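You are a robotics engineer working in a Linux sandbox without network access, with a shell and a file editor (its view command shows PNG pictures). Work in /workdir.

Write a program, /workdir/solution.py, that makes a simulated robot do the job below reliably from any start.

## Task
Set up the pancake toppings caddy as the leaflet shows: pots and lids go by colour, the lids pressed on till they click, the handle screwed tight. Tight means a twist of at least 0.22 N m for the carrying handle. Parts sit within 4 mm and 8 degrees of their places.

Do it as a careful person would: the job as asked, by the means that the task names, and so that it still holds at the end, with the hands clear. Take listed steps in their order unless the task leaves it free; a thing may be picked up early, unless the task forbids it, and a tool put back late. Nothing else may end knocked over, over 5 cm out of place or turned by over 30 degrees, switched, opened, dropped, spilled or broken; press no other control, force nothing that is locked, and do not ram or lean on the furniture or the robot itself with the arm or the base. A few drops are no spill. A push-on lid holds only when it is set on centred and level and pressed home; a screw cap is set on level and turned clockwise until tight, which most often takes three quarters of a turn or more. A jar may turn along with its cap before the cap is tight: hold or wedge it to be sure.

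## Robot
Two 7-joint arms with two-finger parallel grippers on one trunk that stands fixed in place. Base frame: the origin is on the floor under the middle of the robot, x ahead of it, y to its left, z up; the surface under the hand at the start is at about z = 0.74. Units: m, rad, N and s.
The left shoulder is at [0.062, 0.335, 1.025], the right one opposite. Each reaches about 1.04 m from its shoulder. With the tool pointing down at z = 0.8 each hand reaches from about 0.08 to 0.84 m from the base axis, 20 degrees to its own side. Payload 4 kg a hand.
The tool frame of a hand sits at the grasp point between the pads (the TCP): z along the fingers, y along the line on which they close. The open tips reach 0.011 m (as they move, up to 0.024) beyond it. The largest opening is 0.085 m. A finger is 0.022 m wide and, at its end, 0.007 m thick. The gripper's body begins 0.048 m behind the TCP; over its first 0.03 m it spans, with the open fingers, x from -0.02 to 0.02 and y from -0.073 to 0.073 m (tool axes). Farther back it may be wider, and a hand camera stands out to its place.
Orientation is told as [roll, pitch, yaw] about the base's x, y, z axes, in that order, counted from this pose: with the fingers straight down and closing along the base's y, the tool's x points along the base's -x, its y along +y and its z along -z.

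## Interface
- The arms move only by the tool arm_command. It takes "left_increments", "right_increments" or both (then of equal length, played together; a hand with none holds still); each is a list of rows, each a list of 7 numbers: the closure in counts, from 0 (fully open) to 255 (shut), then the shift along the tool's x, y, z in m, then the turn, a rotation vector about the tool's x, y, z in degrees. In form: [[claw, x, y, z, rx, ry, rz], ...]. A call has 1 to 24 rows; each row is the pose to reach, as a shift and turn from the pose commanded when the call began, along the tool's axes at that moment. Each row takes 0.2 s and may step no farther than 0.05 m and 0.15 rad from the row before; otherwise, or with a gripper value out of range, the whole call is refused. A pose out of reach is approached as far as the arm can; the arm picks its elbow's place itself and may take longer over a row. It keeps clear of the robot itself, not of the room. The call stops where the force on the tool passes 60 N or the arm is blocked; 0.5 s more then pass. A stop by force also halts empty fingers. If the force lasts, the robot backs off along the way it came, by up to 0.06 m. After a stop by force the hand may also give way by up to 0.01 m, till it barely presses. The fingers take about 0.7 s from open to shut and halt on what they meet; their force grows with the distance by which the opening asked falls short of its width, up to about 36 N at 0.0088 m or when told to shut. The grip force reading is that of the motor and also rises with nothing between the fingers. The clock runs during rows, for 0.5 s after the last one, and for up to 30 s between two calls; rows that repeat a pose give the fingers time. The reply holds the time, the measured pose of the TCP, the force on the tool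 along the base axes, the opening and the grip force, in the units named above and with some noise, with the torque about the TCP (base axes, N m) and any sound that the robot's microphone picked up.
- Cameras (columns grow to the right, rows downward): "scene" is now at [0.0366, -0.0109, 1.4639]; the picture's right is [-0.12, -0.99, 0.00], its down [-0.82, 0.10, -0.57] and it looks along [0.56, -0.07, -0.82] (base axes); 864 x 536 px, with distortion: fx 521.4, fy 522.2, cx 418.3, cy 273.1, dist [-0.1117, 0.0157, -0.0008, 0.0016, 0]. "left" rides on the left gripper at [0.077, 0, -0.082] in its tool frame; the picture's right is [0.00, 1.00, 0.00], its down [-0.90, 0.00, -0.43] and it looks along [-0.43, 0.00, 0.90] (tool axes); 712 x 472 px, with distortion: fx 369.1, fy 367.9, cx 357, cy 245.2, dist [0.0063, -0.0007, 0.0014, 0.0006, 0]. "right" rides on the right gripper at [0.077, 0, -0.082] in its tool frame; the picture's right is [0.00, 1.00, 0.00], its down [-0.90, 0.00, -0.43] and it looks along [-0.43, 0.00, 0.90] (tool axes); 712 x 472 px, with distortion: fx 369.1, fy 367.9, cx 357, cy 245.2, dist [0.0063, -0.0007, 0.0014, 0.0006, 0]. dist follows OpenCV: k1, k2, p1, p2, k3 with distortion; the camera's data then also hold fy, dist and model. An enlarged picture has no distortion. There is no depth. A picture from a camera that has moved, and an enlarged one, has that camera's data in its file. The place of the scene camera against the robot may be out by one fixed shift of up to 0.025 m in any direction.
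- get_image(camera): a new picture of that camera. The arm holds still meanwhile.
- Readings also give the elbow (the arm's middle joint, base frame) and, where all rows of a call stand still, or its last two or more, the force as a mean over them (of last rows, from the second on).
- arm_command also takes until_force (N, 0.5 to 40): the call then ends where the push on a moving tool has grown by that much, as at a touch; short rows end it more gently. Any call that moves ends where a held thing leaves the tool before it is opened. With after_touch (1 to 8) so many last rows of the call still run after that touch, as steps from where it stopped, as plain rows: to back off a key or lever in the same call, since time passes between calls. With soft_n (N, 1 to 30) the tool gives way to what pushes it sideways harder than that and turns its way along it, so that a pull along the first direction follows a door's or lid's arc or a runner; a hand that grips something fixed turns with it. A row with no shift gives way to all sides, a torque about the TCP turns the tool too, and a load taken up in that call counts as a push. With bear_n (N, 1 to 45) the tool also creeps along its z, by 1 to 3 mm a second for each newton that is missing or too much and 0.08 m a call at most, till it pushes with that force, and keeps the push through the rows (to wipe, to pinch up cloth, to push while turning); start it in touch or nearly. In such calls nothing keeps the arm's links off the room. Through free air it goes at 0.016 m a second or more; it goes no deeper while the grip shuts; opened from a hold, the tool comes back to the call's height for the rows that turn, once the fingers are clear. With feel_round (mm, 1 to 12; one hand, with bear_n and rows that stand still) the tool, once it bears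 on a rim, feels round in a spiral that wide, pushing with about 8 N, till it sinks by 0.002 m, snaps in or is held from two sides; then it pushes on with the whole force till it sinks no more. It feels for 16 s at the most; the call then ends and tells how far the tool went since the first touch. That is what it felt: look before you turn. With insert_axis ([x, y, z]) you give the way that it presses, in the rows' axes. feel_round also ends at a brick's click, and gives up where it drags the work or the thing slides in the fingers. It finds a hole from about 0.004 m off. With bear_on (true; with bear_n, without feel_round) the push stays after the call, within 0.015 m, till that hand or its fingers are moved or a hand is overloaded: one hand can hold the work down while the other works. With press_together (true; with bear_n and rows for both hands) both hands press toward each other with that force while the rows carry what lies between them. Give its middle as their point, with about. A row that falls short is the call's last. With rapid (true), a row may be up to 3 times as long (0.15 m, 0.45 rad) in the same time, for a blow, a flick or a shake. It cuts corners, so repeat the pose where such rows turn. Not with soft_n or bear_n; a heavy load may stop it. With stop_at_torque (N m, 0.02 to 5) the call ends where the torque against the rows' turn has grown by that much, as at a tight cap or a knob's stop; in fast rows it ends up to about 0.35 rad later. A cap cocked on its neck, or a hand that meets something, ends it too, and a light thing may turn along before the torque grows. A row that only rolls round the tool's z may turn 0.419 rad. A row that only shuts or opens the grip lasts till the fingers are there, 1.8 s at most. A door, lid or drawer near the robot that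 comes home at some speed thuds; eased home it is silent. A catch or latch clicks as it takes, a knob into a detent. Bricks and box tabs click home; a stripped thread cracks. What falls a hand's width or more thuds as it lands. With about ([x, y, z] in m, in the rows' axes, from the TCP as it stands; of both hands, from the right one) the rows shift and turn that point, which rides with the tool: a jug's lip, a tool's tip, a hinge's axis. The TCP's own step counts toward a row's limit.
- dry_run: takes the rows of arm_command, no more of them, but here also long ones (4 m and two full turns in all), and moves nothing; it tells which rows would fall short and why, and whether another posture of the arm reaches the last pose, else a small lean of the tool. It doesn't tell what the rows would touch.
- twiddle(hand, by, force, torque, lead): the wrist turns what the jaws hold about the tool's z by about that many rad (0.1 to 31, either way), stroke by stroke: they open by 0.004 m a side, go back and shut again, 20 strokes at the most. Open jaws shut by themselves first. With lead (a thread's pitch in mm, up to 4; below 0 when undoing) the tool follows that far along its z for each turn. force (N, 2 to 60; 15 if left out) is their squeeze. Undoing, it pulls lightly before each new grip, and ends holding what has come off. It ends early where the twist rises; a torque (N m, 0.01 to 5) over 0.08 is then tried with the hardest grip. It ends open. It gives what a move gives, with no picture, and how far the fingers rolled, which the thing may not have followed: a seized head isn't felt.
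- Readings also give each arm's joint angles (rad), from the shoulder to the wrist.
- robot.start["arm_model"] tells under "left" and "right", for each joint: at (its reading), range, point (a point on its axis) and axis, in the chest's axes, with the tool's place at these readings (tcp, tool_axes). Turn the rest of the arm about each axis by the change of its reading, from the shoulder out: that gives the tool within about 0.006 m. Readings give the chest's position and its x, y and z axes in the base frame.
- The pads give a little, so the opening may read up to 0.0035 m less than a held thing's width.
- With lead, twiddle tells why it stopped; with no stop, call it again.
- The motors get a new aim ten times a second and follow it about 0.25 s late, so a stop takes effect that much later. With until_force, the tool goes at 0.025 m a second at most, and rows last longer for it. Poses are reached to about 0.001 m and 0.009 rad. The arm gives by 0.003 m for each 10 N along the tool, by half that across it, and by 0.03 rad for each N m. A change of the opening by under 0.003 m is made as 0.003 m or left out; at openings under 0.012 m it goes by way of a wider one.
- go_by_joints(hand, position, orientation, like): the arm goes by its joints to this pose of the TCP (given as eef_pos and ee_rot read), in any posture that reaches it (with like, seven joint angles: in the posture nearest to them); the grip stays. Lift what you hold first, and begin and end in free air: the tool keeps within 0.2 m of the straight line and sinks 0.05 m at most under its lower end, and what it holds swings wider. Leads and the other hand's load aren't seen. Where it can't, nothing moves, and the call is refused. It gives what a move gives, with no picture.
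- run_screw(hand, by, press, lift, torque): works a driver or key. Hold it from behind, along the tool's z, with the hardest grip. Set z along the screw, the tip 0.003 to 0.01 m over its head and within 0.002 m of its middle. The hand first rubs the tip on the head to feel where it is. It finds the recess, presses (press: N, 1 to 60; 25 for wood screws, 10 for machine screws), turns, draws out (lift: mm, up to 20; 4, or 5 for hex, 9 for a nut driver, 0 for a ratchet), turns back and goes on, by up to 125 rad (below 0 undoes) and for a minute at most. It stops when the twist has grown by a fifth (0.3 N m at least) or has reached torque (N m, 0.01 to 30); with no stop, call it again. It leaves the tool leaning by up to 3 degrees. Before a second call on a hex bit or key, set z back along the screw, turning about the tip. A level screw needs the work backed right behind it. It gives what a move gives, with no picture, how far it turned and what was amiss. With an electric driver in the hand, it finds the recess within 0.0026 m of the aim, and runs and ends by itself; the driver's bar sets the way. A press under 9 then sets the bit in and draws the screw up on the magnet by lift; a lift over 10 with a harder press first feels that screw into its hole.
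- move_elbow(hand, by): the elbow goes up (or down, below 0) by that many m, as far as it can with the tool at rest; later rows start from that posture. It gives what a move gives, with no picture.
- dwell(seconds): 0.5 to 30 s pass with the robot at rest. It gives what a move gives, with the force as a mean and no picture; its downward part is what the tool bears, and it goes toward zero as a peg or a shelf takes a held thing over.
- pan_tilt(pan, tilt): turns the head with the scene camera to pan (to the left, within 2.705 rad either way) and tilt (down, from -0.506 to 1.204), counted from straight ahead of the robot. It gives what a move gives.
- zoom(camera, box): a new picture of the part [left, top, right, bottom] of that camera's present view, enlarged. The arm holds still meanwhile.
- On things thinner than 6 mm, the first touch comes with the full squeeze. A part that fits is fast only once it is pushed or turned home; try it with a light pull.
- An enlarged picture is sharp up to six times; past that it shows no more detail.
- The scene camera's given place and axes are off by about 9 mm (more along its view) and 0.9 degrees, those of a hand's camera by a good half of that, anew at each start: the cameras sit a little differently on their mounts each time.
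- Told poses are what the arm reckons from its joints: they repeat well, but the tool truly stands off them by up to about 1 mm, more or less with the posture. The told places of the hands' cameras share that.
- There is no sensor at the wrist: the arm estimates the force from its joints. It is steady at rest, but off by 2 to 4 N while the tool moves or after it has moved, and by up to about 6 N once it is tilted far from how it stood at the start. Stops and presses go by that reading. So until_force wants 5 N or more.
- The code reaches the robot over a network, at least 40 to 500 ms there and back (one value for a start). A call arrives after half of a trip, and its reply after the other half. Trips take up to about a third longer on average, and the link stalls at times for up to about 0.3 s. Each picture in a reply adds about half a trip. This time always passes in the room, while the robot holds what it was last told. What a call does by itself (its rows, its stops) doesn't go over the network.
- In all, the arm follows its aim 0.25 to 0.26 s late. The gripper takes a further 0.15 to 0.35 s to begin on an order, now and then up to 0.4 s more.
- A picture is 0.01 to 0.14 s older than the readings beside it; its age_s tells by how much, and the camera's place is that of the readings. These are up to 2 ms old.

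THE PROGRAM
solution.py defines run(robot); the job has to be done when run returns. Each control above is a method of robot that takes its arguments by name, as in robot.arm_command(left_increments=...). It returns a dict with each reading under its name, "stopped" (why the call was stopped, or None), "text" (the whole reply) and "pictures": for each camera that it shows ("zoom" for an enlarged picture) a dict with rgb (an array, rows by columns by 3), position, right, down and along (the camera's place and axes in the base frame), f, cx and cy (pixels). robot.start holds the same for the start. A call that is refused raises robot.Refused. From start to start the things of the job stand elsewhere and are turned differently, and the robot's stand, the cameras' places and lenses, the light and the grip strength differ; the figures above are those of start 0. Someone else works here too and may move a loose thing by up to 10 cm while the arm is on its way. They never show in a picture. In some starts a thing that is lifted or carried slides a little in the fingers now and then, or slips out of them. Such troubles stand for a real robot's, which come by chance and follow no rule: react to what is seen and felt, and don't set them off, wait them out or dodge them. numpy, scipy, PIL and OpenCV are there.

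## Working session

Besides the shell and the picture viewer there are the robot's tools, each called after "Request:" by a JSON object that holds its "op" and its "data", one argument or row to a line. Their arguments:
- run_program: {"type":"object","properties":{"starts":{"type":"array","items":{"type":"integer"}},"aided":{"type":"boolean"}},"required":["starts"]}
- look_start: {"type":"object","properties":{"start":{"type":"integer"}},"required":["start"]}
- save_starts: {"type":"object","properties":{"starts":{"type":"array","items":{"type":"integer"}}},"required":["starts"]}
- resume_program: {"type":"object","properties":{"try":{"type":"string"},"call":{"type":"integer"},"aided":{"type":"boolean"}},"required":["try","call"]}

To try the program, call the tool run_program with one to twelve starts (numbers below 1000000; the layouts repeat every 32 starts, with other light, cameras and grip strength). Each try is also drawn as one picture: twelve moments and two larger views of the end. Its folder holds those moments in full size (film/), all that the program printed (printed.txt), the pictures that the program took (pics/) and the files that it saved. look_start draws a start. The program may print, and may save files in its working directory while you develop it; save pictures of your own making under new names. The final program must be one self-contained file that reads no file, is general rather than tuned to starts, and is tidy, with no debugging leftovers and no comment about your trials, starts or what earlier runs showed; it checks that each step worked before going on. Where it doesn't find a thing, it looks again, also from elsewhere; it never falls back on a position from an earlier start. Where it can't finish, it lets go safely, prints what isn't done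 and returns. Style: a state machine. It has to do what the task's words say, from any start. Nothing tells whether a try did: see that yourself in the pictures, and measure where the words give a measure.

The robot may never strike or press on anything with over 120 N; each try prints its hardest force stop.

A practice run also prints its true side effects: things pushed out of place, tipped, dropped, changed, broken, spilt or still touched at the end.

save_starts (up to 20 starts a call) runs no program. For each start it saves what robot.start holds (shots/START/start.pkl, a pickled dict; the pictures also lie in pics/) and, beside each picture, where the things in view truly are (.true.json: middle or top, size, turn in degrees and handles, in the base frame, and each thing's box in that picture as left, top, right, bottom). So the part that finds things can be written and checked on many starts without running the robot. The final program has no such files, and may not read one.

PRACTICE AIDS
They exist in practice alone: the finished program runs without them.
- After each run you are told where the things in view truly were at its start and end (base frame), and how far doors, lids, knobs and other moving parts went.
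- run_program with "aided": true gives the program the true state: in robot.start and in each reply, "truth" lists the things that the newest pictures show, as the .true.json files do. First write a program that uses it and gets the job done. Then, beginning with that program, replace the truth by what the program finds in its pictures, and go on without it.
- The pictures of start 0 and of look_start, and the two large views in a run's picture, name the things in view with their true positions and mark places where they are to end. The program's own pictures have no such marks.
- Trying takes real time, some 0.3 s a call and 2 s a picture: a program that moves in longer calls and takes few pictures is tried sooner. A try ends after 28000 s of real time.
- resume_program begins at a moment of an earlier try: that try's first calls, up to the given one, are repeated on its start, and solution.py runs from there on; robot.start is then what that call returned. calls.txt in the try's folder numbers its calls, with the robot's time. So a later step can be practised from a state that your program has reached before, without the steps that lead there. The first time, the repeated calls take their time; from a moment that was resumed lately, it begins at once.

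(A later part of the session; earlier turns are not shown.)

```bash
cd /workdir; cat src/30_vision.py
```

```text
# --------------------------------------------------------------------------------------
# Vision: outlines of the models are matched to colour edges in the pictures.
# --------------------------------------------------------------------------------------

# Colours as multiples of the table's colour, and the least saturation at which they count.
COLOURS = {
    "red": ((0.95, 0.27, 0.23), 0.35), "green": ((0.32, 0.66, 0.29), 0.30),
    "yellow": ((1.20, 0.93, 0.16), 0.66), "blue": ((0.25, 0.48, 0.97), 0.35),
    "ice": ((0.44, 0.97, 1.27), 0.35), "wood": ((1.05, 0.77, 0.48), 0.28),
}
HUE_TOLERANCE = {"red": 0.40, "green": 0.40, "yellow": 0.25, "blue": 0.25, "ice": 0.22, "wood": 0.22}

# Where a colour is probed, as distances outward from its outline, and with what weight.
PROBES = {"marble": {-0.045: 0.4, -0.025: 0.3, -0.005: 0.3, 0.010: -0.5, 0.020: -0.5}}

MOUNT_FREEDOM = np.array([0.01, 0.01, 0.01, 0.015, 0.015, 0.015])
WORK_AREA = np.array([(0.26, -0.66), (0.98, 0.62)])

Trace = namedtuple("Trace", "points normals pixels found merits")


def ramp(value, low, high):
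    return np.clip((value - low) / (high - low), 0, 1)


def tint(rgb, colour):
    """Each pixel's saturation toward the colour, and how well its hue agrees (0 to 1)."""
    wanted = np.float32(COLOURS[colour][0]) - np.mean(COLOURS[colour][0], dtype=np.float32)
    brightness = rgb.mean(-1)
    chroma = rgb - brightness[..., None]
    along = chroma @ wanted / length(wanted)
    hue_error = np.arccos(np.clip(along / (np.linalg.norm(chroma, axis=-1) + 1e-6), -1, 1))
    return along / (brightness + 0.02), ramp(hue_error / HUE_TOLERANCE[colour], 1.3, 0.7)


def blueness(rgb):
    return (rgb[..., 2] - rgb[..., 0]) / (rgb[..., 2] + rgb[..., 0] + 0.05)


def likeness(rgb, colour):
    """How much each pixel looks like the colour, from 0 to 1."""
    if colour == "black":
        return ramp(rgb.max(-1), 0.52, 0.22)
    if colour == "cream":
        return ramp(rgb.min(-1) / cv2.blur(rgb.mean(-1), (61, 61)), 1.1, 1.3)
    if colour == "marble":
        grey = np.ptp(cv2.blur(rgb, (3, 3)), axis=-1) < 0.14 * rgb.mean(-1)
        blue = cv2.GaussianBlur(blueness(rgb) * grey, (0, 0), 1.5)
        return np.where(grey, ramp(cv2.dilate(blue, np.ones((5, 5))), -0.01, 0.05), 0.3)
    saturation, hue = tint(rgb, colour)
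    return hue * ramp(saturation / COLOURS[colour][1], 0.8, 1.2)


def told_frame(picture):
    axes = np.c_[picture["right"], picture["down"], picture["along"]]
    return pose(picture["position"], Rotation.from_matrix(axes).as_matrix())


class Camera:
    """What is learnt about one camera: how it sits on its carrier, and its colour cast."""

    def __init__(self, first_picture, carrier):
        self.mount = self.told_mount = inverse(carrier) @ told_frame(first_picture)
        pixels = first_picture["rgb"].reshape(-1, 3).astype(np.float32)
        self.white = np.median(pixels[pixels.sum(1) > np.median(pixels.sum(1))], axis=0)

    def develop(self, raw):
        """The picture without the cast. Where the warm light has burnt out the red, green and blue tell it."""
        red, green, blue = np.moveaxis(raw.astype(np.float32) / self.white, -1, 0)
        return np.dstack([np.maximum(red, (raw[..., 0] > 245) * (1.35 * green - 0.35 * blue)), green, blue])


class View:
    """One picture, with the pose of the camera's carrier and the solids that stand in the way of the view."""

    def __init__(self, picture, camera, carrier, screens):
        self.camera, self.carrier, self.screens = camera, carrier, screens
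        self.focal = np.array([picture["f"], picture.get("fy", picture["f"])])
        self.centre = np.array([picture["cx"], picture["cy"]])
        self.distortion = np.array(picture.get("dist", np.zeros(5)), float)
        self.rgb = camera.develop(picture["rgb"])
        self.size = np.array(self.rgb.shape[1::-1])

    @property
    def frame(self):
        return self.carrier @ self.camera.mount

    def behind(self, solids):
        """The same picture with more solids in the way."""
        view = copy.copy(self)
        view.screens = self.screens + solids
        return view

    def of_carrier(self):
        """The same picture in the carrier's own frame."""
        view = copy.copy(self)
        view.carrier, view.screens = np.eye(4), []
        return view

    def scale(self, where):
        """Pixels to the metre at a pose."""
        return self.focal[0] / max(apart(self.frame, where), 0.03)

    def project(self, points):
        local = moved(inverse(self.frame), points)
        depth = np.maximum(local[..., 2], 0.005)
        x, y = local[..., 0] / depth, local[..., 1] / depth
        k1, k2, p1, p2, k3 = self.distortion
        r2 = np.minimum(x * x + y * y, 2.0)
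        radial = 1 + r2 * (k1 + r2 * (k2 + r2 * k3))
        near = x * x + y * y < 2.0
        return np.stack([x * radial + near * (2 * p1 * x * y + p2 * (r2 + 2 * x * x)),
                         y * radial + near * (p1 * (r2 + 2 * y * y) + 2 * p2 * x * y)],
                        -1) * self.focal + self.centre

    def rays(self, pixels):
        matrix = np.array([[self.focal[0], 0, self.centre[0]], [0, self.focal[1], self.centre[1]], [0, 0, 1]])
        flat = cv2.undistortPoints(np.array(pixels, float).reshape(-1, 1, 2), matrix, self.distortion)[:, 0]
        rays = np.c_[flat, np.ones(len(flat))] @ self.frame[:3, :3].T
        return rays / np.linalg.norm(rays, axis=1, keepdims=True)

    def on_plane(self, pixels, z):
        """Where the rays through the pixels meet the level plane at height z."""
        eye, rays = place_of(self.frame), self.rays(pixels)
        return eye + rays * ((z - eye[2]) / np.minimum(rays[:, 2:], -1e-3))

    def sample(self, pixels):
        pixels = np.clip(pixels, -9, 2000).astype(np.float32)
        return cv2.remap(self.rgb, pixels[..., 0], pixels[..., 1], cv2.INTER_LINEAR)

    def shows(self, pixels, margin=2):
        return np.all((pixels > margin) & (pixels < self.size - 1 - margin), axis=-1)

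    def sees(self, points, screens):
        eye = place_of(self.frame)
        return ~np.any([np.zeros(len(points), bool)] + [screen.hides(eye, points) for screen in screens], axis=0)

    def faces(self, ring):
        """Whether the ring's points run anticlockwise as seen from here, and not nearly edge on."""
        normal, to_eye = np.cross(ring[1] - ring[0], ring[2] - ring[0]), place_of(self.frame) - ring[0]
        return normal @ to_eye > 0.3 * length(normal) * length(to_eye)

    def hull(self, points):
        """The convex outline of a body: its corners in the picture and their indices."""
        pixels = self.project(points)
        order = cv2.convexHull(pixels.astype(np.float32), returnPoints=False)[:, 0]
        return pixels[order], order


def outward_normals(corners):
    sides = np.roll(corners, -1, 0) - corners
    lengths = np.linalg.norm(sides, axis=1) + 1e-9
    return np.c_[sides[:, 1], -sides[:, 0]] / lengths[:, None], lengths


def covered(corners, pixels, margin):
    normals, _ = outward_normals(corners)
    return (pixels @ normals.T - np.sum(corners * normals, 1)).max(1) < margin


def visible_edges(view, outlines, where, screens):
    """Evenly spaced points on each outline: (colour, model points, pixels, outward normals)."""
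    hulls = [view.hull(moved(where, outline.points)) for outline in outlines]
    edges = []
    for index, (outline, (corners, order)) in enumerate(zip(outlines, hulls)):
        if outline.colour is None or len(order) < 3:
            continue
        if outline.colour == "rim" and not view.faces(moved(where, outline.points)):
            continue
        normals, lengths = outward_normals(corners)
        ends = np.cumsum(lengths)
        along = (np.arange(count := int(np.clip(ends[-1] / 4, 24, 200))) + 0.5) * ends[-1] / count
        side = np.searchsorted(ends, along)
        share = (1 - (ends[side] - along) / lengths[side])[:, None]
        points = outline.points[order[side]] * (1 - share) + outline.points[np.roll(order, -1)[side]] * share
        pixels = view.project(moved(where, points))
        keep = view.shows(pixels, 4)
        for other, (other_corners, _) in enumerate(hulls):
            if other != index and outlines[other].hides and outline.colour not in (*LINES, "rim"):
                keep &= ~covered(other_corners, pixels, 1.0)
            if outline.colour == "line" and outlines[other].colour == "opening":
                keep &= covered(other_corners, pixels, -2.0)
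        if keep.any():
            edges.append((outline.colour, points[keep], pixels[keep], normals[side][keep]))
    if not edges:
        return []
    in_sight = view.sees(moved(where, np.vstack([edge[1] for edge in edges])), screens)
    shares = np.split(in_sight, np.cumsum([len(edge[1]) for edge in edges]))
    return [(colour, *(column[keep] for column in columns))
            for (colour, *columns), keep in zip(edges, shares) if keep.any()]


def edge_merit(rgb, colour):
    """Along profiles sampled every half pixel: edge strength, and how much it looks like the body's edge."""
    inside, outside = np.s_[:, 2:-10], np.s_[:, 10:-2]
    change = rgb[:, 2:] - rgb[:, :-2]
    if colour == "marble":
        summed = np.cumsum(blueness(rgb), axis=1)
        merit = ramp((2 * summed[:, 6:-6] - summed[:, :-12] - summed[:, 12:]) / 6, 0, 0.02)
    elif colour in ANY_EDGE:
        merit = ramp(np.linalg.norm(change, axis=-1)[:, 5:-5], 0.01, 0.08)
    elif colour == "black":
        brightness = rgb.mean(-1)
        merit = ramp(brightness[inside], 0.60, 0.40) * ramp(brightness[outside] / (brightness[inside] + 0.02), 1.2, 2.0)
    else:
        change -= change.mean(-1, keepdims=True)
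        saturation, hue = tint(rgb, colour)
        merit = hue[inside] * ramp((saturation[inside] - saturation[outside]) / COLOURS[colour][1], 0.1, 0.6)
    return np.linalg.norm(change, axis=-1), merit


def trace(view, outlines, where, reach):
    """Searches across the model's outlines, `reach` metres each way, for the real edges."""
    span = int(np.clip(reach * view.scale(where), 2, 40)) + 3
    offsets = np.arange(-2 * span, 2 * span + 1) / 2
    parts = [(np.zeros((0, 3)), np.zeros((0, 2)), np.zeros((0, 2)), np.zeros(0, bool), np.zeros((0, 4 * span - 11)))]
    for colour, points, pixels, normals in visible_edges(view, outlines, where, view.screens):
        across = pixels[:, None] + offsets[:, None] * normals[:, None]
        tangents = normals[:, None, ::-1] * (1, -1)
        sideways = range(-7, 8) if colour in ("marble", *LINES) else range(-1, 2)
        strength, merit = edge_merit(np.mean([view.sample(across + k * tangents) for k in sideways], axis=0), colour)
        before, here, after = strength[:, 4:-6], strength[:, 5:-5], strength[:, 6:-4]
        merit = merit * ((here >= before) & (here > after)) * here / (here + 0.04) * view.shows(across[:, 6:-6], 4)
        best = np.arange(len(points)), np.argmax(merit * (1 - 0.5 * (offsets[6:-6] / span) ** 2), axis=1)
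        bend = np.minimum(before[best] - 2 * here[best] + after[best], -1e-6)
        offset = offsets[6:-6][best[1]] + 0.25 * (before[best] - after[best]) / bend
        parts.append((points, normals, pixels + offset[:, None] * normals, merit[best] > 0.12, merit))
    return Trace(*(np.concatenate(column) for column in zip(*parts)))


def misses(view, edges, where):
    """By how many pixels the traced edges lie outside the model's outline."""
    return np.sum((edges.pixels - view.project(moved(where, edges.points))) * edges.normals, 1)


class Fit:
    """A model's pose under adjustment; `freedom` is how far it may be out along and about the pivot's axes."""

    def __init__(self, model, where, freedom, pivot=None, tumbled=False):
        self.frame = self.guess = level(moved(where, model.middle), bearing(where[:, 1])) if pivot is None else pivot
        self.offset = inverse(self.frame) @ where
        self.outlines = [outline._replace(points=moved(self.offset, outline.points))
                         for outline in (model.tumbled if tumbled else model.outlines)]
        self.freedom = np.maximum(freedom, 1e-6)
        self.traces = []

    @property
    def where(self):
        return self.frame @ self.offset

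    @property
    def in_sight(self):
        return sum(len(edges.found) for _, edges in self.traces)

    def hits(self):
        """For each view, the outline's normals and which of its points lie on real edges."""
        for view, edges in self.traces:
            tolerance = max(1.2, 0.0009 * view.scale(self.frame))
            yield edges.normals, edges.found & (abs(misses(view, edges, self.frame)) < tolerance)

    @property
    def matched(self):
        return sum(hit.sum() for _, hit in self.hits())

    @property
    def share(self):
        """The share of the outline that lies on real edges."""
        return self.matched / max(self.in_sight, 12)

    @property
    def support(self):
        """That share; less if the edges that run one way are missing."""
        overall, ways = self.share, disc(1, 0)[:24:2, :2]
        weakest = 0
        for normals, hit in self.hits():
            weights = (normals @ ways.T) ** 8
            weakest += len(hit) * ((hit @ weights + 4 * overall) / (weights.sum(0) + 4)).min()
        return min(overall, 2 * weakest / max(self.in_sight, 12))

    @property
    def merit(self):
        """For choosing between fits: the points that lie closely on edges, less half of all in sight."""
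        return sum(np.sum(edges.found / (1 + (misses(view, edges, self.frame) / 1.5) ** 2) - 0.5)
                   for view, edges in self.traces)

    def vote(self, views, reach):
        """Tries all shifts and turns on the table within reach, and takes the one that meets the most edges."""
        steps = np.linspace(-reach, reach, 25)
        swing = min(reach / np.linalg.norm(self.outlines[0].points, axis=1).max(), self.freedom[5], 0.3)
        trials = np.array(list(itertools.product(steps, steps, np.linspace(-swing, swing, 1 + 10 * (swing > 0.01)))))
        votes = -0.01 * np.linalg.norm(trials, axis=1)
        for view in views:
            edges = trace(view, self.outlines, self.frame, 1.5 * reach)
            if edges.found.any():
                rates = [(misses(view, edges, self.frame) - misses(view, edges, self.frame @ nudge)) * 2000
                         for nudge in (shift(x=0.001), shift(y=0.001), turn("z", 0.001))]
                blur = max(1.5, (steps[1] - steps[0]) * view.scale(self.frame))
                merits = cv2.GaussianBlur(np.pad(edges.merits, ((0, 0), (8, 8))), (31, 1), blur)
                columns = np.clip(trials @ rates + merits.shape[1] / 2, 0, merits.shape[1] - 1).astype(int)
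                votes += merits[np.arange(len(merits)), columns].sum(1)
        x, y, yaw = trials[votes.argmax()]
        self.frame = self.frame @ level((x, y, 0), yaw)
        return self

    def retrace(self, views, reach):
        self.traces = [(view, trace(view, self.outlines, self.frame, reach)) for view in views]

    def refine(self, views, reach):
        """Moves the model onto the edges, searching less far in each round."""
        for reach in narrowing(reach):
            self.retrace(views, reach)
            adjust([self], reach)
        return self


def narrowing(reach):
    return np.geomspace(reach, 0.001, 1 + int(np.log2(reach / 0.0007)))


def adjust(fits, reach, camera=None):
    """Robust least squares over the fits' traced edges, for their poses and optionally a camera's mount."""
    spread = np.concatenate([fit.freedom for fit in fits] + [MOUNT_FREEDOM])
    widths = np.geomspace(reach, 0.0004, 8) if camera else reach * np.array([1.0, 0.5, 0.3, 0.3])
    for width in widths:
        strayed = [to_step(inverse(fit.guess) @ fit.frame) for fit in fits]
        strayed.append(to_step(inverse(camera.told_mount) @ camera.mount) if camera else np.zeros(6))
        matrix, pull = np.diag(spread ** -2.0), -np.concatenate(strayed) / spread ** 2
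        for i, fit in enumerate(fits):
            for view, edges in fit.traces:
                to_camera = inverse(view.frame) @ fit.frame
                local = moved(to_camera, edges.points)
                slope = edges.normals * view.focal / local[:, 2:]
                slope = np.c_[slope, -np.sum(slope * local[:, :2], 1) / local[:, 2]]
                own = slope @ to_camera[:3, :3]
                jacobian = np.zeros((len(local), len(spread)))
                jacobian[:, 6 * i:6 * i + 6] = np.c_[own, np.cross(edges.points, own)]
                if view.camera is camera:
                    jacobian[:, -6:] = -np.c_[slope, np.cross(local, slope)]
                error = misses(view, edges, fit.frame)
                weight = 0.3 * edges.found / (1 + (error / max(width * view.scale(fit.frame), 0.8)) ** 2) ** 2
                matrix += jacobian.T @ (jacobian * weight[:, None])
                pull += jacobian.T @ (error * weight)
        steps = np.linalg.solve(matrix, pull).reshape(-1, 6)
        for fit, step in zip(fits, steps):
            fit.frame = fit.frame @ from_step(step)
        if camera:
            camera.mount = camera.mount @ from_step(steps[-1])


class Search:
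    """Slides outlines over the table near a point, scoring in one view for their colour inside and none outside."""

    CELL, LAYER, RIM = 0.003, 0.006, 80

    def __init__(self, view, around, radius):
        half = int(radius / self.CELL) + self.RIM
        self.view = view
        self.grid = np.moveaxis(np.mgrid[-half:half + 1, -half:half + 1], 0, -1) * self.CELL + around[:2]
        self.places = self.grid[self.RIM:-self.RIM, self.RIM:-self.RIM]
        self.open = np.ones(view.rgb.shape[:2], np.float32)
        for screen in view.screens:
            cv2.fillConvexPoly(self.open, view.hull(screen.points)[0].astype(np.int32), 0)
        self.colour_map = functools.cache(lambda colour: likeness(view.rgb, colour).astype(np.float32) * self.open)
        self.layer = functools.cache(self.layer)

    def layer(self, colour, index):
        """The colour as it shows on a level plane."""
        plane = np.dstack([self.grid, np.full(self.grid.shape[:2], index * self.LAYER)])
        pixels = self.view.project(plane).astype(np.float32)
        return cv2.blur(cv2.remap(self.colour_map(colour), pixels[..., 0], pixels[..., 1], cv2.INTER_LINEAR), (3, 3))

    def scores(self, outlines, stance, lifts=1):
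        """The stance's score at each of the places, on the table and lifted layer by layer."""
        view, size = self.view, len(self.places)
        middle = view.on_plane([view.size / 2], TABLE)[0] * (1, 1, 0)
        where = pose(middle) @ stance
        edges = visible_edges(view, outlines, where, [])
        scores = np.zeros((lifts, size, size), np.float32)
        for colour, points, pixels, normals in edges:
            some = slice(None, None, len(points) // 24 + 1)
            layers = np.round(moved(where, points[some])[:, 2] / self.LAYER).astype(int)
            for offset, sign in PROBES.get(colour, {-0.003: 1, 0.007: -1}).items():
                probed = pixels[some] + normals[some] * offset * view.scale(where)
                probes = view.on_plane(probed, layers[:, None] * self.LAYER)
                cells = np.clip(np.round((probes - middle)[:, :2] / self.CELL).astype(int) + self.RIM, 0, 2 * self.RIM)
                for lift, score in enumerate(scores):
                    total = sum(self.layer(colour, layer + lift)[i:i + size, j:j + size]
                                for (i, j), layer in zip(cells, layers))
                    score += total * (sign / len(layers) / len(edges))
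        return scores * np.all((self.places > WORK_AREA[0]) & (self.places < WORK_AREA[1]), axis=-1)

    def best_places(self, outlines, stances, count):
        """The best (score, pose) pairs on the table, each at another place."""
        scores = np.array([self.scores(outlines, stance)[0] for stance in stances])
        best, results = scores.max(0), []
        for _ in range(count):
            i, j = np.unravel_index(best.argmax(), best.shape)
            results.append((best[i, j], shift(*self.places[i, j]) @ stances[scores[:, i, j].argmax()]))
            cv2.circle(best, (int(j), int(i)), 9, -1.0, -1)
        return results


def sharp_edges(view):
    """A mask of the picture's thin edges, and the direction of each pixel's gradient (0 to pi)."""
    smooth = cv2.GaussianBlur(np.log(view.rgb + 0.12), (0, 0), 1.2)
    slopes = np.stack([cv2.Sobel(smooth, -1, 1, 0), cv2.Sobel(smooth, -1, 0, 1)])
    strongest = np.sum(slopes ** 2, axis=0).argmax(-1)[None, ..., None]
    across, down = np.take_along_axis(slopes, strongest, -1)[..., 0]
    mask = cv2.Canny((across * 1000).astype(np.int16), (down * 1000).astype(np.int16), 90, 180, L2gradient=True)
    return mask > 0, np.arctan2(down, across) % np.pi


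class Portrait:
    """The edges that a held part shows to the hand's camera, as points on the part in the tool's frame."""

    SECTORS = 12

    def __init__(self, view, solids):
        mask, directions = sharp_edges(view)
        eye, rays = place_of(view.frame), view.rays(np.argwhere(mask)[:, ::-1])
        depths = np.min([solid.entry(eye, rays, 0.0008) for solid in solids], axis=0)
        keep = depths + 0.004 < np.min([screen.entry(eye, rays, 0.0015) for screen in view.screens], axis=0)
        keep = np.flatnonzero(keep)[::keep.sum() // 500 + 1]
        self.points = eye + rays[keep] * depths[keep, None]
        self.sectors = (directions[mask][keep] / np.pi * self.SECTORS).astype(int) % self.SECTORS

    def follow(self, view, spins):
        """Looks for the same edges in a new view; returns how they have moved between the pads, or None."""
        mask, directions = sharp_edges(view)
        others = (np.cos(2 * directions - (2 * k + 1) * np.pi / self.SECTORS) < 0.75 for k in range(self.SECTORS))
        distances = np.stack([cv2.distanceTransform(np.uint8(~mask | other), cv2.DIST_L2, 5) for other in others])

        def scores(motion, trials, blur):
            points = moved(motion, self.points)
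            pixels = view.project(points)
            rates = [(view.project(moved(from_step(nudge), points)) - pixels) * 1e4 for nudge in np.eye(6) * 1e-4]
            shifted = np.float32(pixels + 0.5) + np.tensordot(np.float32(trials), np.float32(rates), 1)
            x, y = np.moveaxis(np.clip(shifted, 0, view.size - 1).astype(np.int16), -1, 0)
            return (np.exp(-0.5 * (distances / blur) ** 2)[self.sectors, y, x].mean(1)
                    - 4 * abs(trials[:, :3] + place_of(motion)).sum(1))

        def grid(step, counts):
            swing = step / np.sqrt(np.mean(np.sum(self.points ** 2, 1)))
            counts = np.minimum(counts, [9, 9, 9, 9, 0.3 / swing, 0.2 / swing * spins]).astype(int)
            return np.array(list(itertools.product(*[range(-n, n + 1) for n in counts]))) * np.repeat([step, swing], 3)

        def polished(motion):
            for step in (0.0006, 0.0003):
                trials = grid(step, [3, 0, 3, 0, 3, 3])
                merits = scores(motion, trials, 1.0)
                motion = from_step(trials[merits.argmax()]) @ motion
            return merits.max(), motion

        coarse = grid(0.0015, [6, 0, 7, 0, 7, 6]) + (0, 0, 0.004, 0, 0, 0)
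        starts = coarse[np.argsort(-scores(np.eye(4), coarse, 2.5))[:6]]
        score, motion = max((polished(from_step(start)) for start in starts), key=lambda item: item[0])
        if score < 1.3 * scores(np.eye(4), np.zeros((1, 6)), 1.0)[0]:
            return None
        self.points = moved(motion, self.points)
        return motion
```

```bash
cd /workdir; cat src/40_arm.py
```

```text
# --------------------------------------------------------------------------------------
# The arms.
# --------------------------------------------------------------------------------------

UPPER_ARM, FOREARM = 0.421, 0.314
STRETCH_RANGE = (0.28, 0.718)
BEND_RANGE = (0.3, 1.95)
ROLL_LIMIT = 1.3
TWIST_LIMIT = 2.8
ROWS_PER_CALL = 24
TOUCH_FORCE = 7


# The distance from shoulder to wrist, and the wrist's three joint angles.
Posture = namedtuple("Posture", "stretch roll bend twist")


class Trouble(Exception):
    """A step did not work out; the message says how."""


def tool_pose(position, yaw, pitch=0.0):
    """Fingers down, then leaned; at yaw 0 the camera is on the robot's side and pitch < 0 points away."""
    return level(position, yaw) @ turn("y", pitch) @ pose(rotation=FINGERS_DOWN)


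def aimed(point, yaw, pitch, distance):
    """The tool pose from which the hand's camera sees the point just over the finger tips."""
    tool = tool_pose(point, yaw, pitch)
    return tool @ pose(-HAND_CAMERA - distance * np.array([-0.35, 0, 0.937]))


def lean_of(tool):
    return np.pi - tilt_of(tool)


def yaw_and_lean(tool):
    """Splits a tool's orientation into a turn about the vertical and a lean (rotation vector) after it."""
    rotation = Rotation.from_matrix(tool[:3, :3] @ FINGERS_DOWN)
    _, _, z, w = rotation.as_quat()
    yaw = 2 * np.arctan2(z, w)
    return yaw, (Rotation.from_euler("z", -yaw) * rotation).as_rotvec()


def between(start, end, step, angle_step):
    """The poses of a straight move in even steps, without its start."""
    change = to_step(inverse(start) @ end)
    count = int(max(length(change[:3]) / step, length(change[3:]) / angle_step) + 0.999) or 1
    return [start @ from_step(change * i / count) for i in range(1, count + 1)]


class Link:
    """Passes calls to the robot, and keeps the newest readings and the sounds."""

    def __init__(self, robot):
        self.robot = robot
        self.readings = dict(robot.start)
        self.heard = ""

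    def call(self, control, **arguments):
        try:
            reply = getattr(self.robot, control)(**arguments)
        except self.robot.Refused as refusal:
            raise Trouble(f"{control} was refused: {refusal}") from refusal
        self.readings.update(reply)
        self.heard += reply["text"].partition("heard:")[2]
        return reply


class Arm:
    def __init__(self, link, name):
        self.link, self.name = link, name
        self.side = 1 if name == "left" else -1
        self.camera = Camera(link.robot.start["pictures"][name], self.tool)
        self.shoulder = np.add(link.readings["chest position"], link.robot.start["arm_model"][name]["point"][1])
        self.home = tool_pose((0.37, 0.58 * self.side, 1.08), np.pi / 2 * self.side)
        self.opening = FULL_OPENING
        self.view = None

    def reading(self, what):
        return np.array(self.link.readings[f"{self.name}_{what}"])

    @property
    def tool(self):
        turned = Rotation.from_euler("xyz", self.reading("ee_rot")).as_matrix()
        return pose(self.reading("eef_pos"), turned @ FINGERS_DOWN)

    @property
    def gap(self):
        return float(self.reading("finger_gap"))

    @property
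    def hand(self):
        return hand_model(round(self.gap * 1000))

    def solids(self):
        """The hand and the arm's two long links, as they stand."""
        joints = [self.shoulder, self.reading("elbow"), moved(self.tool, WRIST)]
        ball = rounded_block(0.06, 0.06, 0.12, 0.06)[::5] - (0, 0, 0.06)
        return ([solid.at(self.tool) for solid in self.hand.solids]
                + [Solid(np.vstack([ball + near, ball + far])) for near, far in zip(joints, joints[1:])])

    def grips(self, width):
        """Whether the fingers are shut on something of about that width."""
        return abs(self.gap - width) < min(0.0045, width / 4) and self.reading("grip_force") > 8

    def posture(self, tool):
        """The posture in which the arm reaches the pose with its elbow up."""
        reach = moved(tool, WRIST) - self.shoulder
        stretch = length(reach)
        cosine = (FOREARM ** 2 + stretch ** 2 - UPPER_ARM ** 2) / (2 * FOREARM * stretch)
        slope = np.arcsin(reach[2] / stretch) - np.arccos(np.clip(cosine, -1, 1))
        along, aside, up = (turn("y", slope) @ turn("z", -bearing(reach)) @ tool)[:3, :3]
        return Posture(stretch, np.arctan2(aside[2], -up[2]), np.arccos(np.clip(along[2], -1, 1)),
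                       self.side * np.arctan2(-along[1], along[0]))

    def strain(self, tool):
        """How awkward the pose is; infinite if it is out of reach."""
        stretch, roll, bend, twist = self.posture(tool)
        if not (STRETCH_RANGE[0] < stretch < STRETCH_RANGE[1] and BEND_RANGE[0] < bend < BEND_RANGE[1]
                and abs(roll) < ROLL_LIMIT and abs(twist) < TWIST_LIMIT and lean_of(tool) < 1.1):
            return np.inf
        return (3 * lean_of(tool) + max(-tool[2, 0], 0) + 0.05 * abs(twist) + ramp(abs(twist), 2.2, TWIST_LIMIT)
                + 0.7 * ramp(stretch, 0.68, STRETCH_RANGE[1]) + 0.7 * ramp(stretch, 0.38, STRETCH_RANGE[0]))

    def can_follow(self, way):
        """Whether the joints stay within their ranges through the poses."""
        _, rolls, bends, twists = np.transpose([self.posture(tool) for tool in way])
        twists = np.unwrap(np.r_[self.reading("joint angles")[6], twists])
        return (abs(twists[-1]) < np.pi and bends.max() < BEND_RANGE[1] + 0.05 and abs(rolls).max() < ROLL_LIMIT + 0.25
                and max(tool[2, 3] for tool in way) < 1.2)

    def in_reach(self, tool):
        """The pose, shifted level toward or away from the shoulder as far as the arm's length demands."""
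        reach = moved(tool, WRIST) - self.shoulder
        stretch = np.clip(length(reach), STRETCH_RANGE[0] - 0.01, STRETCH_RANGE[1] + 0.006)
        flat = np.sqrt(max(stretch ** 2 - reach[2] ** 2, 0))
        return shift(*reach[:2] * (flat / length(reach[:2]) - 1)) @ tool

    def command(self, poses, **options):
        """One call, with a row for each pose; returns why it was stopped, or None."""
        claw = float(np.clip(round(255 * (1 - self.opening / FULL_OPENING)), 0, 255))
        back = inverse(self.tool)
        steps = [to_step(back @ target) for target in poses]
        rows = [[claw, *step[:3].tolist(), *np.degrees(step[3:]).tolist()] for step in steps]
        return self.link.call("arm_command", **{f"{self.name}_increments": rows}, **options)["stopped"]

    def follow(self, path, step=0.045, angle_step=0.14, **options):
        """Goes through the poses; returns why it was stopped, or None."""
        path = list(path)
        while path:
            poses, last = [], self.tool
            while path and len(poses) < ROWS_PER_CALL:
                steps = between(last, path[0], step, angle_step)
                if len(poses) + len(steps) <= ROWS_PER_CALL:
                    last = path.pop(0)
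                poses += steps[:ROWS_PER_CALL - len(poses)]
            stopped = self.command(poses, **options)
            if stopped:
                return stopped
            miss = to_step(inverse(self.tool) @ poses[-1])
            if length(miss[:3]) > 0.015 or length(miss[3:]) > 0.1:
                return "the arm fell short"
        return None

    def move(self, path, **options):
        stopped = self.follow(path, **options)
        if stopped:
            raise Trouble(f"{self.name} arm: {stopped}")

    def feel(self, *path):
        """Goes slowly through the poses; returns whether a touch stopped it."""
        stopped = self.follow(path, step=0.005, until_force=TOUCH_FORCE)
        if stopped and "as much as was asked" not in stopped:
            raise Trouble(f"{self.name} arm: {stopped}")
        return bool(stopped)

    def lean(self, depth, until=lambda: True):
        """Presses down by aiming lower, `depth` at a time, then eases off; returns how far the tool really sank."""
        first, aimed_lower = self.tool[2, 3], 0.0
        while aimed_lower == 0 or not until() and aimed_lower < 0.06:
            if self.command([shift(z=-depth) @ self.tool] * 2):
                return first - self.tool[2, 3]
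            aimed_lower += depth
        pressed, sunk = self.tool, first - self.tool[2, 3]
        self.command([shift(z=(aimed_lower - sunk) * share) @ pressed for share in (0.5, 1)])
        if self.tool[2, 3] > pressed[2, 3] + 0.003:
            self.feel(pressed)
        return sunk

    def settle(self, target, tolerance=0.0005):
        """Trims the pose by the readings."""
        for _ in range(4):
            error = to_step(inverse(self.tool) @ target)
            if length(error[:3]) < tolerance and length(error[3:]) < 10 * tolerance:
                return
            self.move([target], step=0.01, angle_step=0.05)

    def set_opening(self, opening):
        self.opening = opening
        self.command([self.tool] * 2)

    def rise(self, height, draw=0.0):
        """Goes straight up, after drawing back along the fingers by `draw`."""
        drawn = self.tool @ shift(z=-draw)
        shares = (0 if draw else 0.1, 0.3, 0.6, 1)
        self.move([self.in_reach(shift(z=height * share) @ drawn) for share in shares], step=0.03)

    def is_contorted(self):
        """Whether the joints have left the elbow-up posture that the plans count on."""
        _, shoulder, swivel, _, roll, bend, _ = self.reading("joint angles")
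        return shoulder < 0 or abs(swivel) > 0.6 or bend < 0 or abs(roll) > 2

    def unfold(self):
        """Goes home by the joints, so that the arm works elbow up whatever posture it was in."""
        self.link.call("go_by_joints", hand=self.name, position=place_of(self.home).tolist(),
                       orientation=[0, 0, self.side * np.pi / 2], like=[-0.65, 0.25, 0, 1.55, 0, 1.35, 2.2])

    def look(self):
        picture = self.link.call("get_image", camera=self.name)["pictures"][self.name]
        self.view = View(picture, self.camera, self.tool, self.hand.fingers.at(self.tool))
        return self.view

    def look_at_hand(self):
        """A new picture in the tool's frame."""
        return self.look().of_carrier().behind(self.hand.fingers.solids)
```

```bash
cd /workdir; cat src/50_things.py
```

```text
# --------------------------------------------------------------------------------------
# The things on the table: where they are, how they are held and where they belong.
# --------------------------------------------------------------------------------------

# `tool` is the tool's pose on the part; `slack` is how much wider the fingers open to get there.
# Only a `final` grip may put the part in its seat or take it out of a holder.
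Grip = namedtuple("Grip", "tool width slack cost final")

DECK_HEIGHT = 0.0445
POT_HEIGHT = 0.031
FLOOR_HEIGHT = 0.014
UPRIGHT = np.eye(4)


def tipped(model, degrees):
    """The model's pose when it is tipped over that far and touches the floor, with its middle over the origin."""
    rotation = turn("z", np.pi / 2) @ turn("x", np.radians(degrees))
    x, y, _ = moved(rotation, model.middle)
    return shift(-x, -y, -moved(rotation, model.points)[:, 2].min()) @ rotation


def attitudes(model, step, most=180, spins=(UPRIGHT,)):
    """Poses on the floor for all ways of leaning up to `most` degrees, about `step` degrees apart."""
    return [heading @ tipped(model, tilt) @ spin for tilt in range(0, most + 1, step)
            for heading in turns(360 / max(round(360 / step * np.sin(np.radians(tilt))), 1)) for spin in spins]


def grips_from_above(width, floor, pitches, yaws=(0,), offsets=(0,), slacks=(0.012,), rolls=(0,), final_pitch=30):
    """Grips whose lowest finger tip ends at the height `floor`, at `offsets` along the pads from the part's middle."""
    grips = []
    for pitch, yaw, offset, slack, roll in itertools.product(
            np.radians(pitches), np.radians(yaws), offsets, slacks, np.radians(rolls)):
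        height = floor + FINGER_HALF_WIDTH * abs(np.sin(pitch)) + width / 2 * abs(np.sin(roll))
        tips = level((0, 0, height), yaw) @ turn("x", roll) @ tool_pose((offset, 0, 0), 0, pitch)
        grips.append(Grip(tips @ shift(z=-finger_reach(width)), width, slack, 100 * max(0.012 - slack, 0),
                          abs(pitch) <= np.radians(final_pitch) and not roll))
    return grips


def grips_aslant(width, height, pitches, beyond=0.007, yaws=(0,), cost=0.0):
    """Grips pitched to either side of a part's axis, whose finger tips pass the axis at that height by `beyond`."""
    return [Grip(tool_pose((0, 0, height), yaw, side * pitch) @ shift(z=beyond - finger_reach(width)),
                 width, 0.012, cost, False)
            for yaw, pitch, side in itertools.product(np.radians(yaws), np.radians(pitches), (1, -1))]


class Place(namedtuple("Place", "holder seat")):
    """A pose on the holder, or in the base frame if there is none."""

    @property
    def where(self):
        return self.holder.where @ self.seat if self.holder else self.seat


class Thing:
    """It is searched for on the table in the `sought` poses; `enough` is the support at which it counts as seen."""

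    def __init__(self, name, model, sought=(UPRIGHT,), enough=0.6):
        self.name, self.model, self.sought, self.enough = name, model, sought, enough
        self.place = None

    @property
    def where(self):
        return self.place.where if self.place else None

    @property
    def holder(self):
        return self.place.holder if self.place else None

    @property
    def middle(self):
        return moved(self.where, self.model.middle)

    @property
    def tumbled(self):
        """Whether it neither stands on the table nor sits in a holder."""
        return not self.holder and (tilt_of(self.where) > 0.05 or abs(self.where[2, 3] - TABLE) > 0.002)

    def shows_in(self, fit):
        return fit.support >= self.enough and fit.matched >= 15

    def stances(self):
        """The poses at the origin of the table in which it is searched for."""
        return [shift(z=TABLE) @ turned @ rest for rest in self.sought
                for turned in turns(10)[:36 if tilt_of(rest) else int(np.ceil(36 / len(self.model.alike)))]]


class Part(Thing):
    """A thing that goes into one of its `seats` on the cooler, at that `step` of the leaflet.

    It is free when `entry` above the seat, and has gone in when it stops less than `play` above it.
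    It may be set down on the table in its `rests`; after a fall it may lie in any of its `falls`.
    """

    def __init__(self, step, name, model, grips, seats, entry, play, falls, rests=(UPRIGHT,), **looks):
        super().__init__(name, model, **looks)
        self.step, self.grips, self.seats, self.entry, self.play = step, grips, seats, entry, play
        self.falls, self.rests = falls, rests
        self.done = False

    def shun(self, grip, penalty):
        """Makes a grip that has given trouble less likely to be chosen again."""
        self.grips = [each._replace(cost=each.cost + penalty) if each is grip else each for each in self.grips]


LEANS = (0, 12, -12, 24, -24, 36, -36)


def ice_packs():
    grips = grips_from_above(0.054, 0.004, (0, 15, -15, 30, -30, 45, -45), yaws=[90], offsets=(0.033, -0.033),
                             slacks=(0.012, 0.006), rolls=(0, 6, -6))
    bays = [shift(x, 0, FLOOR_HEIGHT) for x in BAYS]
    return [Part(2, "ice pack", ICE_PACK, grips, bays, 0.022, 0.0028, attitudes(ICE_PACK, 24, 48, turns(15)[:12]))
            for _ in bays]


def deck():
    return Part(3, "deck", DECK, grips_from_above(0.028, 0.0155, LEANS[:5], range(0, 360, 36)),
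                [shift(z=DECK_HEIGHT) @ way for way in turns(180)], 0.052, 0.0035, attitudes(DECK, 20, 20, turns(15)))


def handle():
    grips = (grips_from_above(0.036, 0.046, [0]) + grips_aslant(0.036, 0.0545, (30, 42, 55, 68, 82, 100, 118, 145))
             + grips_aslant(0.022, 0.008, (62, 82, 100, 118, 145, 175), cost=1))
    rests = (UPRIGHT, tipped(HANDLE, 82.5))
    return Part(4, "handle", HANDLE, grips, [shift(z=DECK_HEIGHT + 0.029)], 0.024, 0.0075, attitudes(HANDLE, 20), rests,
                sought=rests, enough=0.45)


def pot(colour):
    grips = (grips_from_above(0.052, 0.033, LEANS)
             + grips_aslant(0.052, 0.026, (48, 70, 90, 112, 135, 157, 178), cost=0.5))
    return Part(5, f"{colour} pot", POTS[colour], grips, [shift(*HOLES[colour], POT_HEIGHT)], 0.036, 0.008,
                attitudes(POTS[colour], 18), (UPRIGHT, tipped(POTS[colour], 90)), enough=0.5)


def lid(colour):
    """It is righted by its rim: from its knob onto its side, then onto its edge, from where it falls flat."""
    model = LIDS[colour]
    grips = (grips_from_above(0.019, 0.0115, (*LEANS, 48, -48), final_pitch=12)
             + grips_aslant(0.0574, 0.005, (20, 45, 70, 88, 100, 122, 145, 170), cost=1))
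    return Part(6, f"{colour} lid", model, grips, [shift(*HOLES[colour], POT_HEIGHT + 0.045)], 0.022, 0.006,
                attitudes(model, 18), (UPRIGHT, tipped(model, 52), tipped(model, 144.6)))


def spoons():
    """Standing, a spoon is taken with the bowl flat between the pads, or with the hand leaned clear of the bowl.

    One that lies is taken aslant, with the fingers' corners just off the table, and stood in a hole.
    """
    square = grips_from_above(0.011, 0.061, LEANS[:5], (0, 180), slacks=(0.018,))
    skew = grips_from_above(0.011, 0.061, [0], (20, -20, 160, 200), slacks=(0.018,))
    skew += grips_from_above(0.011, 0.061, [-30], range(0, 360, 45), slacks=(0.026,))
    grips = square + [grip._replace(cost=1.5) for grip in skew]
    for pitch, height in ((35, 0.060), (47, 0.064), (59, 0.066), (90, 0.068), (122, 0.068)):
        beyond = (0.0042 - FINGER_HALF_WIDTH * abs(np.cos(np.radians(pitch)))) / np.sin(np.radians(pitch))
        grips += grips_aslant(0.011, height, [pitch], beyond, [90], 0.5)
    sockets = [shift(*socket, FLOOR_HEIGHT) for socket in SOCKETS.values()]
    lying = (tipped(SPOON, 90),)
    return [Part(7, "spoon", SPOON, grips, sockets, 0.068, 0.015, attitudes(SPOON, 10), lying,
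                 sought=lying, enough=0.45) for _ in sockets]


def solids_of(things):
    return [solid for thing in things for solid in thing.model.at(thing.where)]


def has_room(thing, where, solids):
    """Whether the thing could be there without lying deep within the table or the solids."""
    return clearance(moved(where, thing.model.skin) + (0, 0, 0.004), solids, 0) > -0.006


def settled(part, where):
    """A measured pose without its noise: in a rest on the table, or with a round part's x turned level."""
    middle = moved(where, part.model.middle)
    for rest in part.rests:
        resting = level((*middle[:2], TABLE), bearing(where[:, 2 if tilt_of(rest) else 0])) @ rest
        if abs(tilt_of(where) - tilt_of(rest)) < 0.14 and length(moved(resting, part.model.middle) - middle) < 0.004:
            return resting
    return where @ turn("z", np.arctan2(-where[2, 0], where[2, 1])) if part.model.round else where


class Table:
    """What is known of the things on the table."""

    def __init__(self):
        self.leaflet = Thing("leaflet", LEAFLET, enough=0.45)
        self.cooler = Thing("cooler", COOLER, enough=0.4)
        self.rack = Thing("spoon rack", RACK)
        self.parts = [*ice_packs(), deck(), handle(), *map(pot, CORNERS), *map(lid, CORNERS), *spoons()]
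        self.things = [self.leaflet, self.cooler, self.rack] + self.parts
        self.deck = self.parts[2]
        loose = [self.leaflet, self.deck, self.rack, self.cooler]
        self.loose = loose + [part for step in (2, 6, 4, 5) for part in self.parts if part.step == step]
        for spoon, hole in zip(self.parts[-4:], RACK_HOLES):
            spoon.place = Place(self.rack, hole)

    @property
    def search_order(self):
        """The things that stand on the table, plain ones first so that they are not taken for the others."""
        return [thing for thing in self.loose + self.parts[-4:] if not thing.holder]

    def known(self):
        return [thing for thing in self.things if thing.place and (thing.holder or thing).place]

    def waiting(self):
        """The parts that are left of the leaflet's first open step."""
        step = min((part.step for part in self.parts if not part.done), default=None)
        return [part for part in self.parts if part.step == step and not part.done]

    def landmarks(self):
        """The things whose outlines are sharp enough to calibrate a camera by."""
        return [part for part in self.parts if part.place and part.model not in (HANDLE, SPOON)]

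    def solids(self, *leave_out):
        return solids_of(thing for thing in self.known() if thing not in leave_out) + SURROUNDINGS

    def marker(self, thing):
        """The thing to look at to learn where this one is."""
        thing, deck = thing.holder or thing, self.deck
        covered = thing is self.cooler and thing.place and deck.place and length(deck.middle - thing.middle) < 0.16
        return deck if covered else thing

    def put(self, thing, where):
        """Notes a measured pose; what the thing is fixed to goes along."""
        if thing.holder:
            thing, where = thing.holder, where @ inverse(thing.place.seat)
        thing.place = Place(None, where)

    def seat_deck(self, where):
        """From now on the cooler's frame is that of the deck, with its coloured rings."""
        self.deck.place = Place(self.cooler, shift(z=DECK_HEIGHT))
        self.put(self.deck, where)

    def vacant(self, part, holder, seats):
        taken = [other.place.seat for other in self.parts
                 if other is not part and other.model is part.model and other.holder is holder]
        return [Place(holder, seat) for seat in seats if all(apart(seat, other) > 0.01 for other in taken)]

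    def holes(self, spoon):
        """Where a spoon can stand."""
        return self.vacant(spoon, self.rack, RACK_HOLES) + self.vacant(spoon, self.cooler, spoon.seats)

    def free_spots(self, part):
        """Points of bare table for setting the part down, the roomiest first."""
        solids = self.solids(part)
        grid = [np.array([x, y, TABLE]) for x in np.arange(0.36, 0.66, 0.03) for y in np.arange(-0.36, 0.37, 0.04)
                if abs(y) + part.model.radius < 0.42]
        enough = part.model.radius + 0.06

        def room(spot):
            return nearness(np.array([spot + (0, 0, 0.007)]), solids, enough)

        spots = []
        for gap, spot in sorted(((room(spot), spot) for spot in grid),
                                key=lambda item: 0.08 * length(item[1][:2] - (0.48, 0)) - item[0]):
            if gap > part.model.radius + 0.015 and all(length(spot - other) > 0.15 for other in spots):
                spots.append(spot)
        return spots[:4]

    def fit(self, thing, views, where, spread, tilting=False):
        """Fits the thing to the views, turned and up to about `spread` from the pose; `tilting` also tilts it."""
        freedom = (spread, spread, 0.003 * tilting, 0.1 * tilting, 0.1 * tilting, spread / thing.model.radius)
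        screens = self.solids(thing)
        views = [view.behind(screens) for view in views]
        fit = Fit(thing.model, where, freedom, tumbled=tilt_of(where) > 0.5)
        return fit.vote(views, spread).refine(views, max(spread / 6, 0.002 + 0.004 * tilting))

    def confirm(self, thing, views, spread=0.008):
        """Whether the thing is about where it was; measures it anew, but for a spoon, whose ends show too poorly."""
        fit = self.fit(thing, views, thing.where, spread)
        there = thing.shows_in(fit) or thing.model.round and fit.share > 0.58 and fit.matched >= 30
        if there and thing.model is not SPOON:
            self.put(thing, fit.where)
        return there

    def stays(self, part, views):
        """Whether the part still shows within 4 mm of its place."""
        fit = self.fit(part, views, part.where, 0.006)
        return part.shows_in(fit) and apart(fit.where, part.where) < 0.004

    def is_gone(self, thing, views, spread):
        """Whether the views plainly show that the thing has left its place."""
        fit = self.fit(thing, views, thing.where, spread)
        return fit.in_sight > 20 and fit.support < 0.6 * thing.enough

    def recheck(self, thing, views, spread):
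        """Measures the thing anew if it shows well enough; False only if it has plainly left its place."""
        return self.confirm(thing, views, spread) or not self.is_gone(thing, views, spread)

    def beside(self, thing):
        """The other things' solids: all, and those that could be taken for this one by their colour."""
        others = [other for other in self.known() if (other.holder or other) is not (thing.holder or thing)]
        return solids_of(others), solids_of(other for other in others
                                            if other is self.leaflet or other.model.colour == thing.model.colour)

    def candidates(self, thing, views, around=(0.62, 0.0), radius=0.68):
        """Fits at the likeliest places of the thing on the table, the best first."""
        solids, rivals = self.beside(thing)
        if thing.model.colour in CORNERS and self.deck.place:
            rivals += solids_of([self.deck])
        stances = [stance @ thing.place.seat if thing.holder else stance for stance in thing.stances()]
        searches = (Search(view.behind(rivals), around, radius) for view in views)
        guesses = [guess for search in searches for guess in search.best_places(thing.model.patches, stances, 5)]
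        least = max(0.12, 0.55 * max(score for score, _ in guesses))
        fits = [(score, self.fit(thing, views, where, min(thing.model.radius / 4, 0.035), tilt_of(where) > 0.5))
                for score, where in guesses if score > least]
        return [fit for score, fit in sorted(fits, key=lambda item: -item[0] - 2 * item[1].support)
                if has_room(thing, fit.where, solids)]

    def examine(self, part, views, around, radius, wary=False):
        """Searches views from several sides for a part that may lie anyhow and anywhere; True if it is found.

        A `wary` search passes over a spoon that fits nearly as well farther along, as on a seam or a long shadow.
        """
        solids, rivals = self.beside(part)
        searches = [Search(view.behind(rivals), around, radius) for view in views]
        guesses = []
        for fall in part.falls:
            scores = np.mean([search.scores(part.model.patches, shift(z=TABLE) @ fall, 20) for search in searches], 0)
            lift, i, j = np.unravel_index(scores.argmax(), scores.shape)
            guesses.append((scores.max(), shift(*searches[0].places[i, j], TABLE + lift * Search.LAYER) @ fall))
        likely = [where for score, where in sorted(guesses, key=lambda item: -item[0])[:60] if score > 0.1]
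        is_spoon = part.model is SPOON
        spins, enough = (turns(45)[:4], 0.56) if is_spoon else ([UPRIGHT], 0.45)
        seats = self.holes(part) if is_spoon else self.vacant(part, self.cooler, part.seats)

        def hole_of(fit):
            return next((hole for hole in seats if is_spoon and tilt_of(fit.where) < 0.2
                         and length(moved(fit.where, (0, 0, 0.02))[:2] - hole.where[:2, 3]) < 0.007), None)

        def is_streak(fit):
            farther = (Fit(SPOON, fit.where @ shift(z=along), np.zeros(6)) for along in (0.06, -0.06))
            return any(other.refine(views, 0.001).share > 0.62 * fit.share for other in farther)

        def is_plausible(fit):
            return hole_of(fit) or has_room(part, fit.where, solids) and not (wary and is_spoon and is_streak(fit))

        views = [view.behind(solids) for view in views]
        fits = [Fit(part.model, where @ spin, (0.01, 0.01, 0.01, 0.3, 0.3, 0.3), tumbled=True).refine(views, 0.008)
                for where in likely + [seat.where for seat in seats] for spin in spins]
        fits = [fit for fit in fits if fit.support >= enough and fit.matched >= 40]
        best = next(filter(is_plausible, sorted(fits, key=lambda fit: -fit.merit)), None)
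        if best:
            part.place = hole_of(best) or Place(None, settled(part, best.where))
            if part.holder:
                self.measure_spin(part, views, 180)
        return bool(best)

    def measure_spin(self, spoon, views, most):
        """Finds which way a spoon faces in its hole, up to `most` degrees off; returns whether it stands there."""
        views = [view.behind(self.solids(spoon)) for view in views]
        freedom = (0.002, 0.002, 0.0003, 0.02, 0.02, 0.3)
        fit = max((Fit(SPOON, spoon.where @ turn("z", spin), freedom).refine(views, 0.003)
                   for spin in np.radians(np.arange(-most, most + 1, 30))), key=lambda fit: fit.merit)
        spin = bearing((inverse(spoon.where) @ fit.where)[:, 0])
        spoon.place = spoon.place._replace(seat=spoon.place.seat @ turn("z", spin))
        return fit.support > 0.73

    def put_best(self, thing, view):
        """Takes the likeliest place in the view as a first guess."""
        thing.place = None
        for fit in self.candidates(thing, [view])[:1]:
            self.put(thing, fit.where)

    def seek(self, thing, views, around, radius):
        """Searches the views near a point; returns whether the thing was found."""
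        fits = [fit for fit in self.candidates(thing, views, around, radius) if thing.shows_in(fit)]
        if fits:
            self.put(thing, fits[0].where)
        return bool(fits)


class Head:
    """The scene camera."""

    def __init__(self, link, arms):
        self.link, self.arms = link, arms
        picture = link.robot.start["pictures"]["scene"]
        self.camera = Camera(picture, told_frame(picture))
        self.wide = None

    def view_of(self, picture):
        return View(picture, self.camera, told_frame(picture), [solid for arm in self.arms for solid in arm.solids()])

    def face(self, pan):
        self.link.call("pan_tilt", pan=pan, tilt=0.95)

    def look(self):
        self.wide = self.view_of(self.link.call("get_image", camera="scene")["pictures"]["scene"])
        return self.wide

    def zoom(self, point, radius):
        """An enlarged view of what lies within the radius of a point."""
        half = self.wide.size / 2 * np.clip(2.4 * radius * self.wide.scale(pose(point)) / self.wide.size[1], 0.2, 1)
        middle = np.clip(self.wide.project(point), half, self.wide.size - half)
        box = [int(edge) for edge in (*(middle - half), *(middle + half))]
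        return self.view_of(self.link.call("zoom", camera="scene", box=box)["pictures"]["zoom"])


def align(camera, sightings, reach):
    """Moves the camera's mount, and the fits as far as they are free, onto the edges in each fit's views."""
    for reach in narrowing(reach):
        for fit, views in sightings:
            fit.retrace(views, reach)
        adjust([fit for fit, _ in sightings], reach, camera)


def calibrate_hand(arm, views, table):
    """Finds the camera's mount from the fingers and from the parallax of things; returns the things it measured."""
    fingers = Fit(arm.hand.fingers, np.eye(4), (0.0003, 0.0003, 0.0004, 0, 0, 0.002), np.eye(4))
    sightings = {arm: (fingers, [view.of_carrier() for view in views])}
    align(arm.camera, sightings.values(), 0.012)
    for thing in table.landmarks():
        showing = [view for view in views if view.shows(view.project(thing.middle), 30)]
        nearest = sorted(showing, key=lambda view: length(view.project(thing.middle) - view.centre))[:1]
        for found in table.candidates(thing, nearest, thing.middle, 0.06)[:1] if len(showing) > 1 else []:
            sightings[thing] = (Fit(thing.model, found.where, (0.02, 0.02, 0.0005, 0, 0, 0.1)),
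                                [view.behind(table.solids(thing)) for view in showing])
    align(arm.camera, sightings.values(), 0.008)
    measured = [thing for thing, (fit, _) in sightings.items() if thing is not arm and thing.shows_in(fit)]
    if fingers.support < 0.5 or sum(sightings[thing][0].matched for thing in measured) < 200:
        raise Trouble(f"the {arm.name} camera's pictures do not agree")
    for thing in measured:
        table.put(thing, sightings[thing][0].where)
    return measured


def calibrate_head(view, table, seen):
    """Finds the camera's mount from things that the hands have measured since the view showed them as `seen`."""
    sightings = []
    for thing, where in seen.items():
        fit, views = Fit(thing.model, thing.where, (0.0005, 0.0005, 0, 0, 0, 0.005)), [view.behind(table.solids(thing))]
        where = min((where @ way for way in thing.model.alike), key=lambda where: length(where - thing.where))
        fit.traces = [(view, trace(view, fit.outlines, where @ inverse(fit.offset), 0.002))]
        sightings.append((fit, views))
    adjust([fit for fit, _ in sightings], 0.06, view.camera)
    align(view.camera, sightings, 0.004)
    if sum(thing.shows_in(fit) for thing, (fit, _) in zip(seen, sightings)) < 3:
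        raise Trouble("the head's picture does not agree with the hands'")
```

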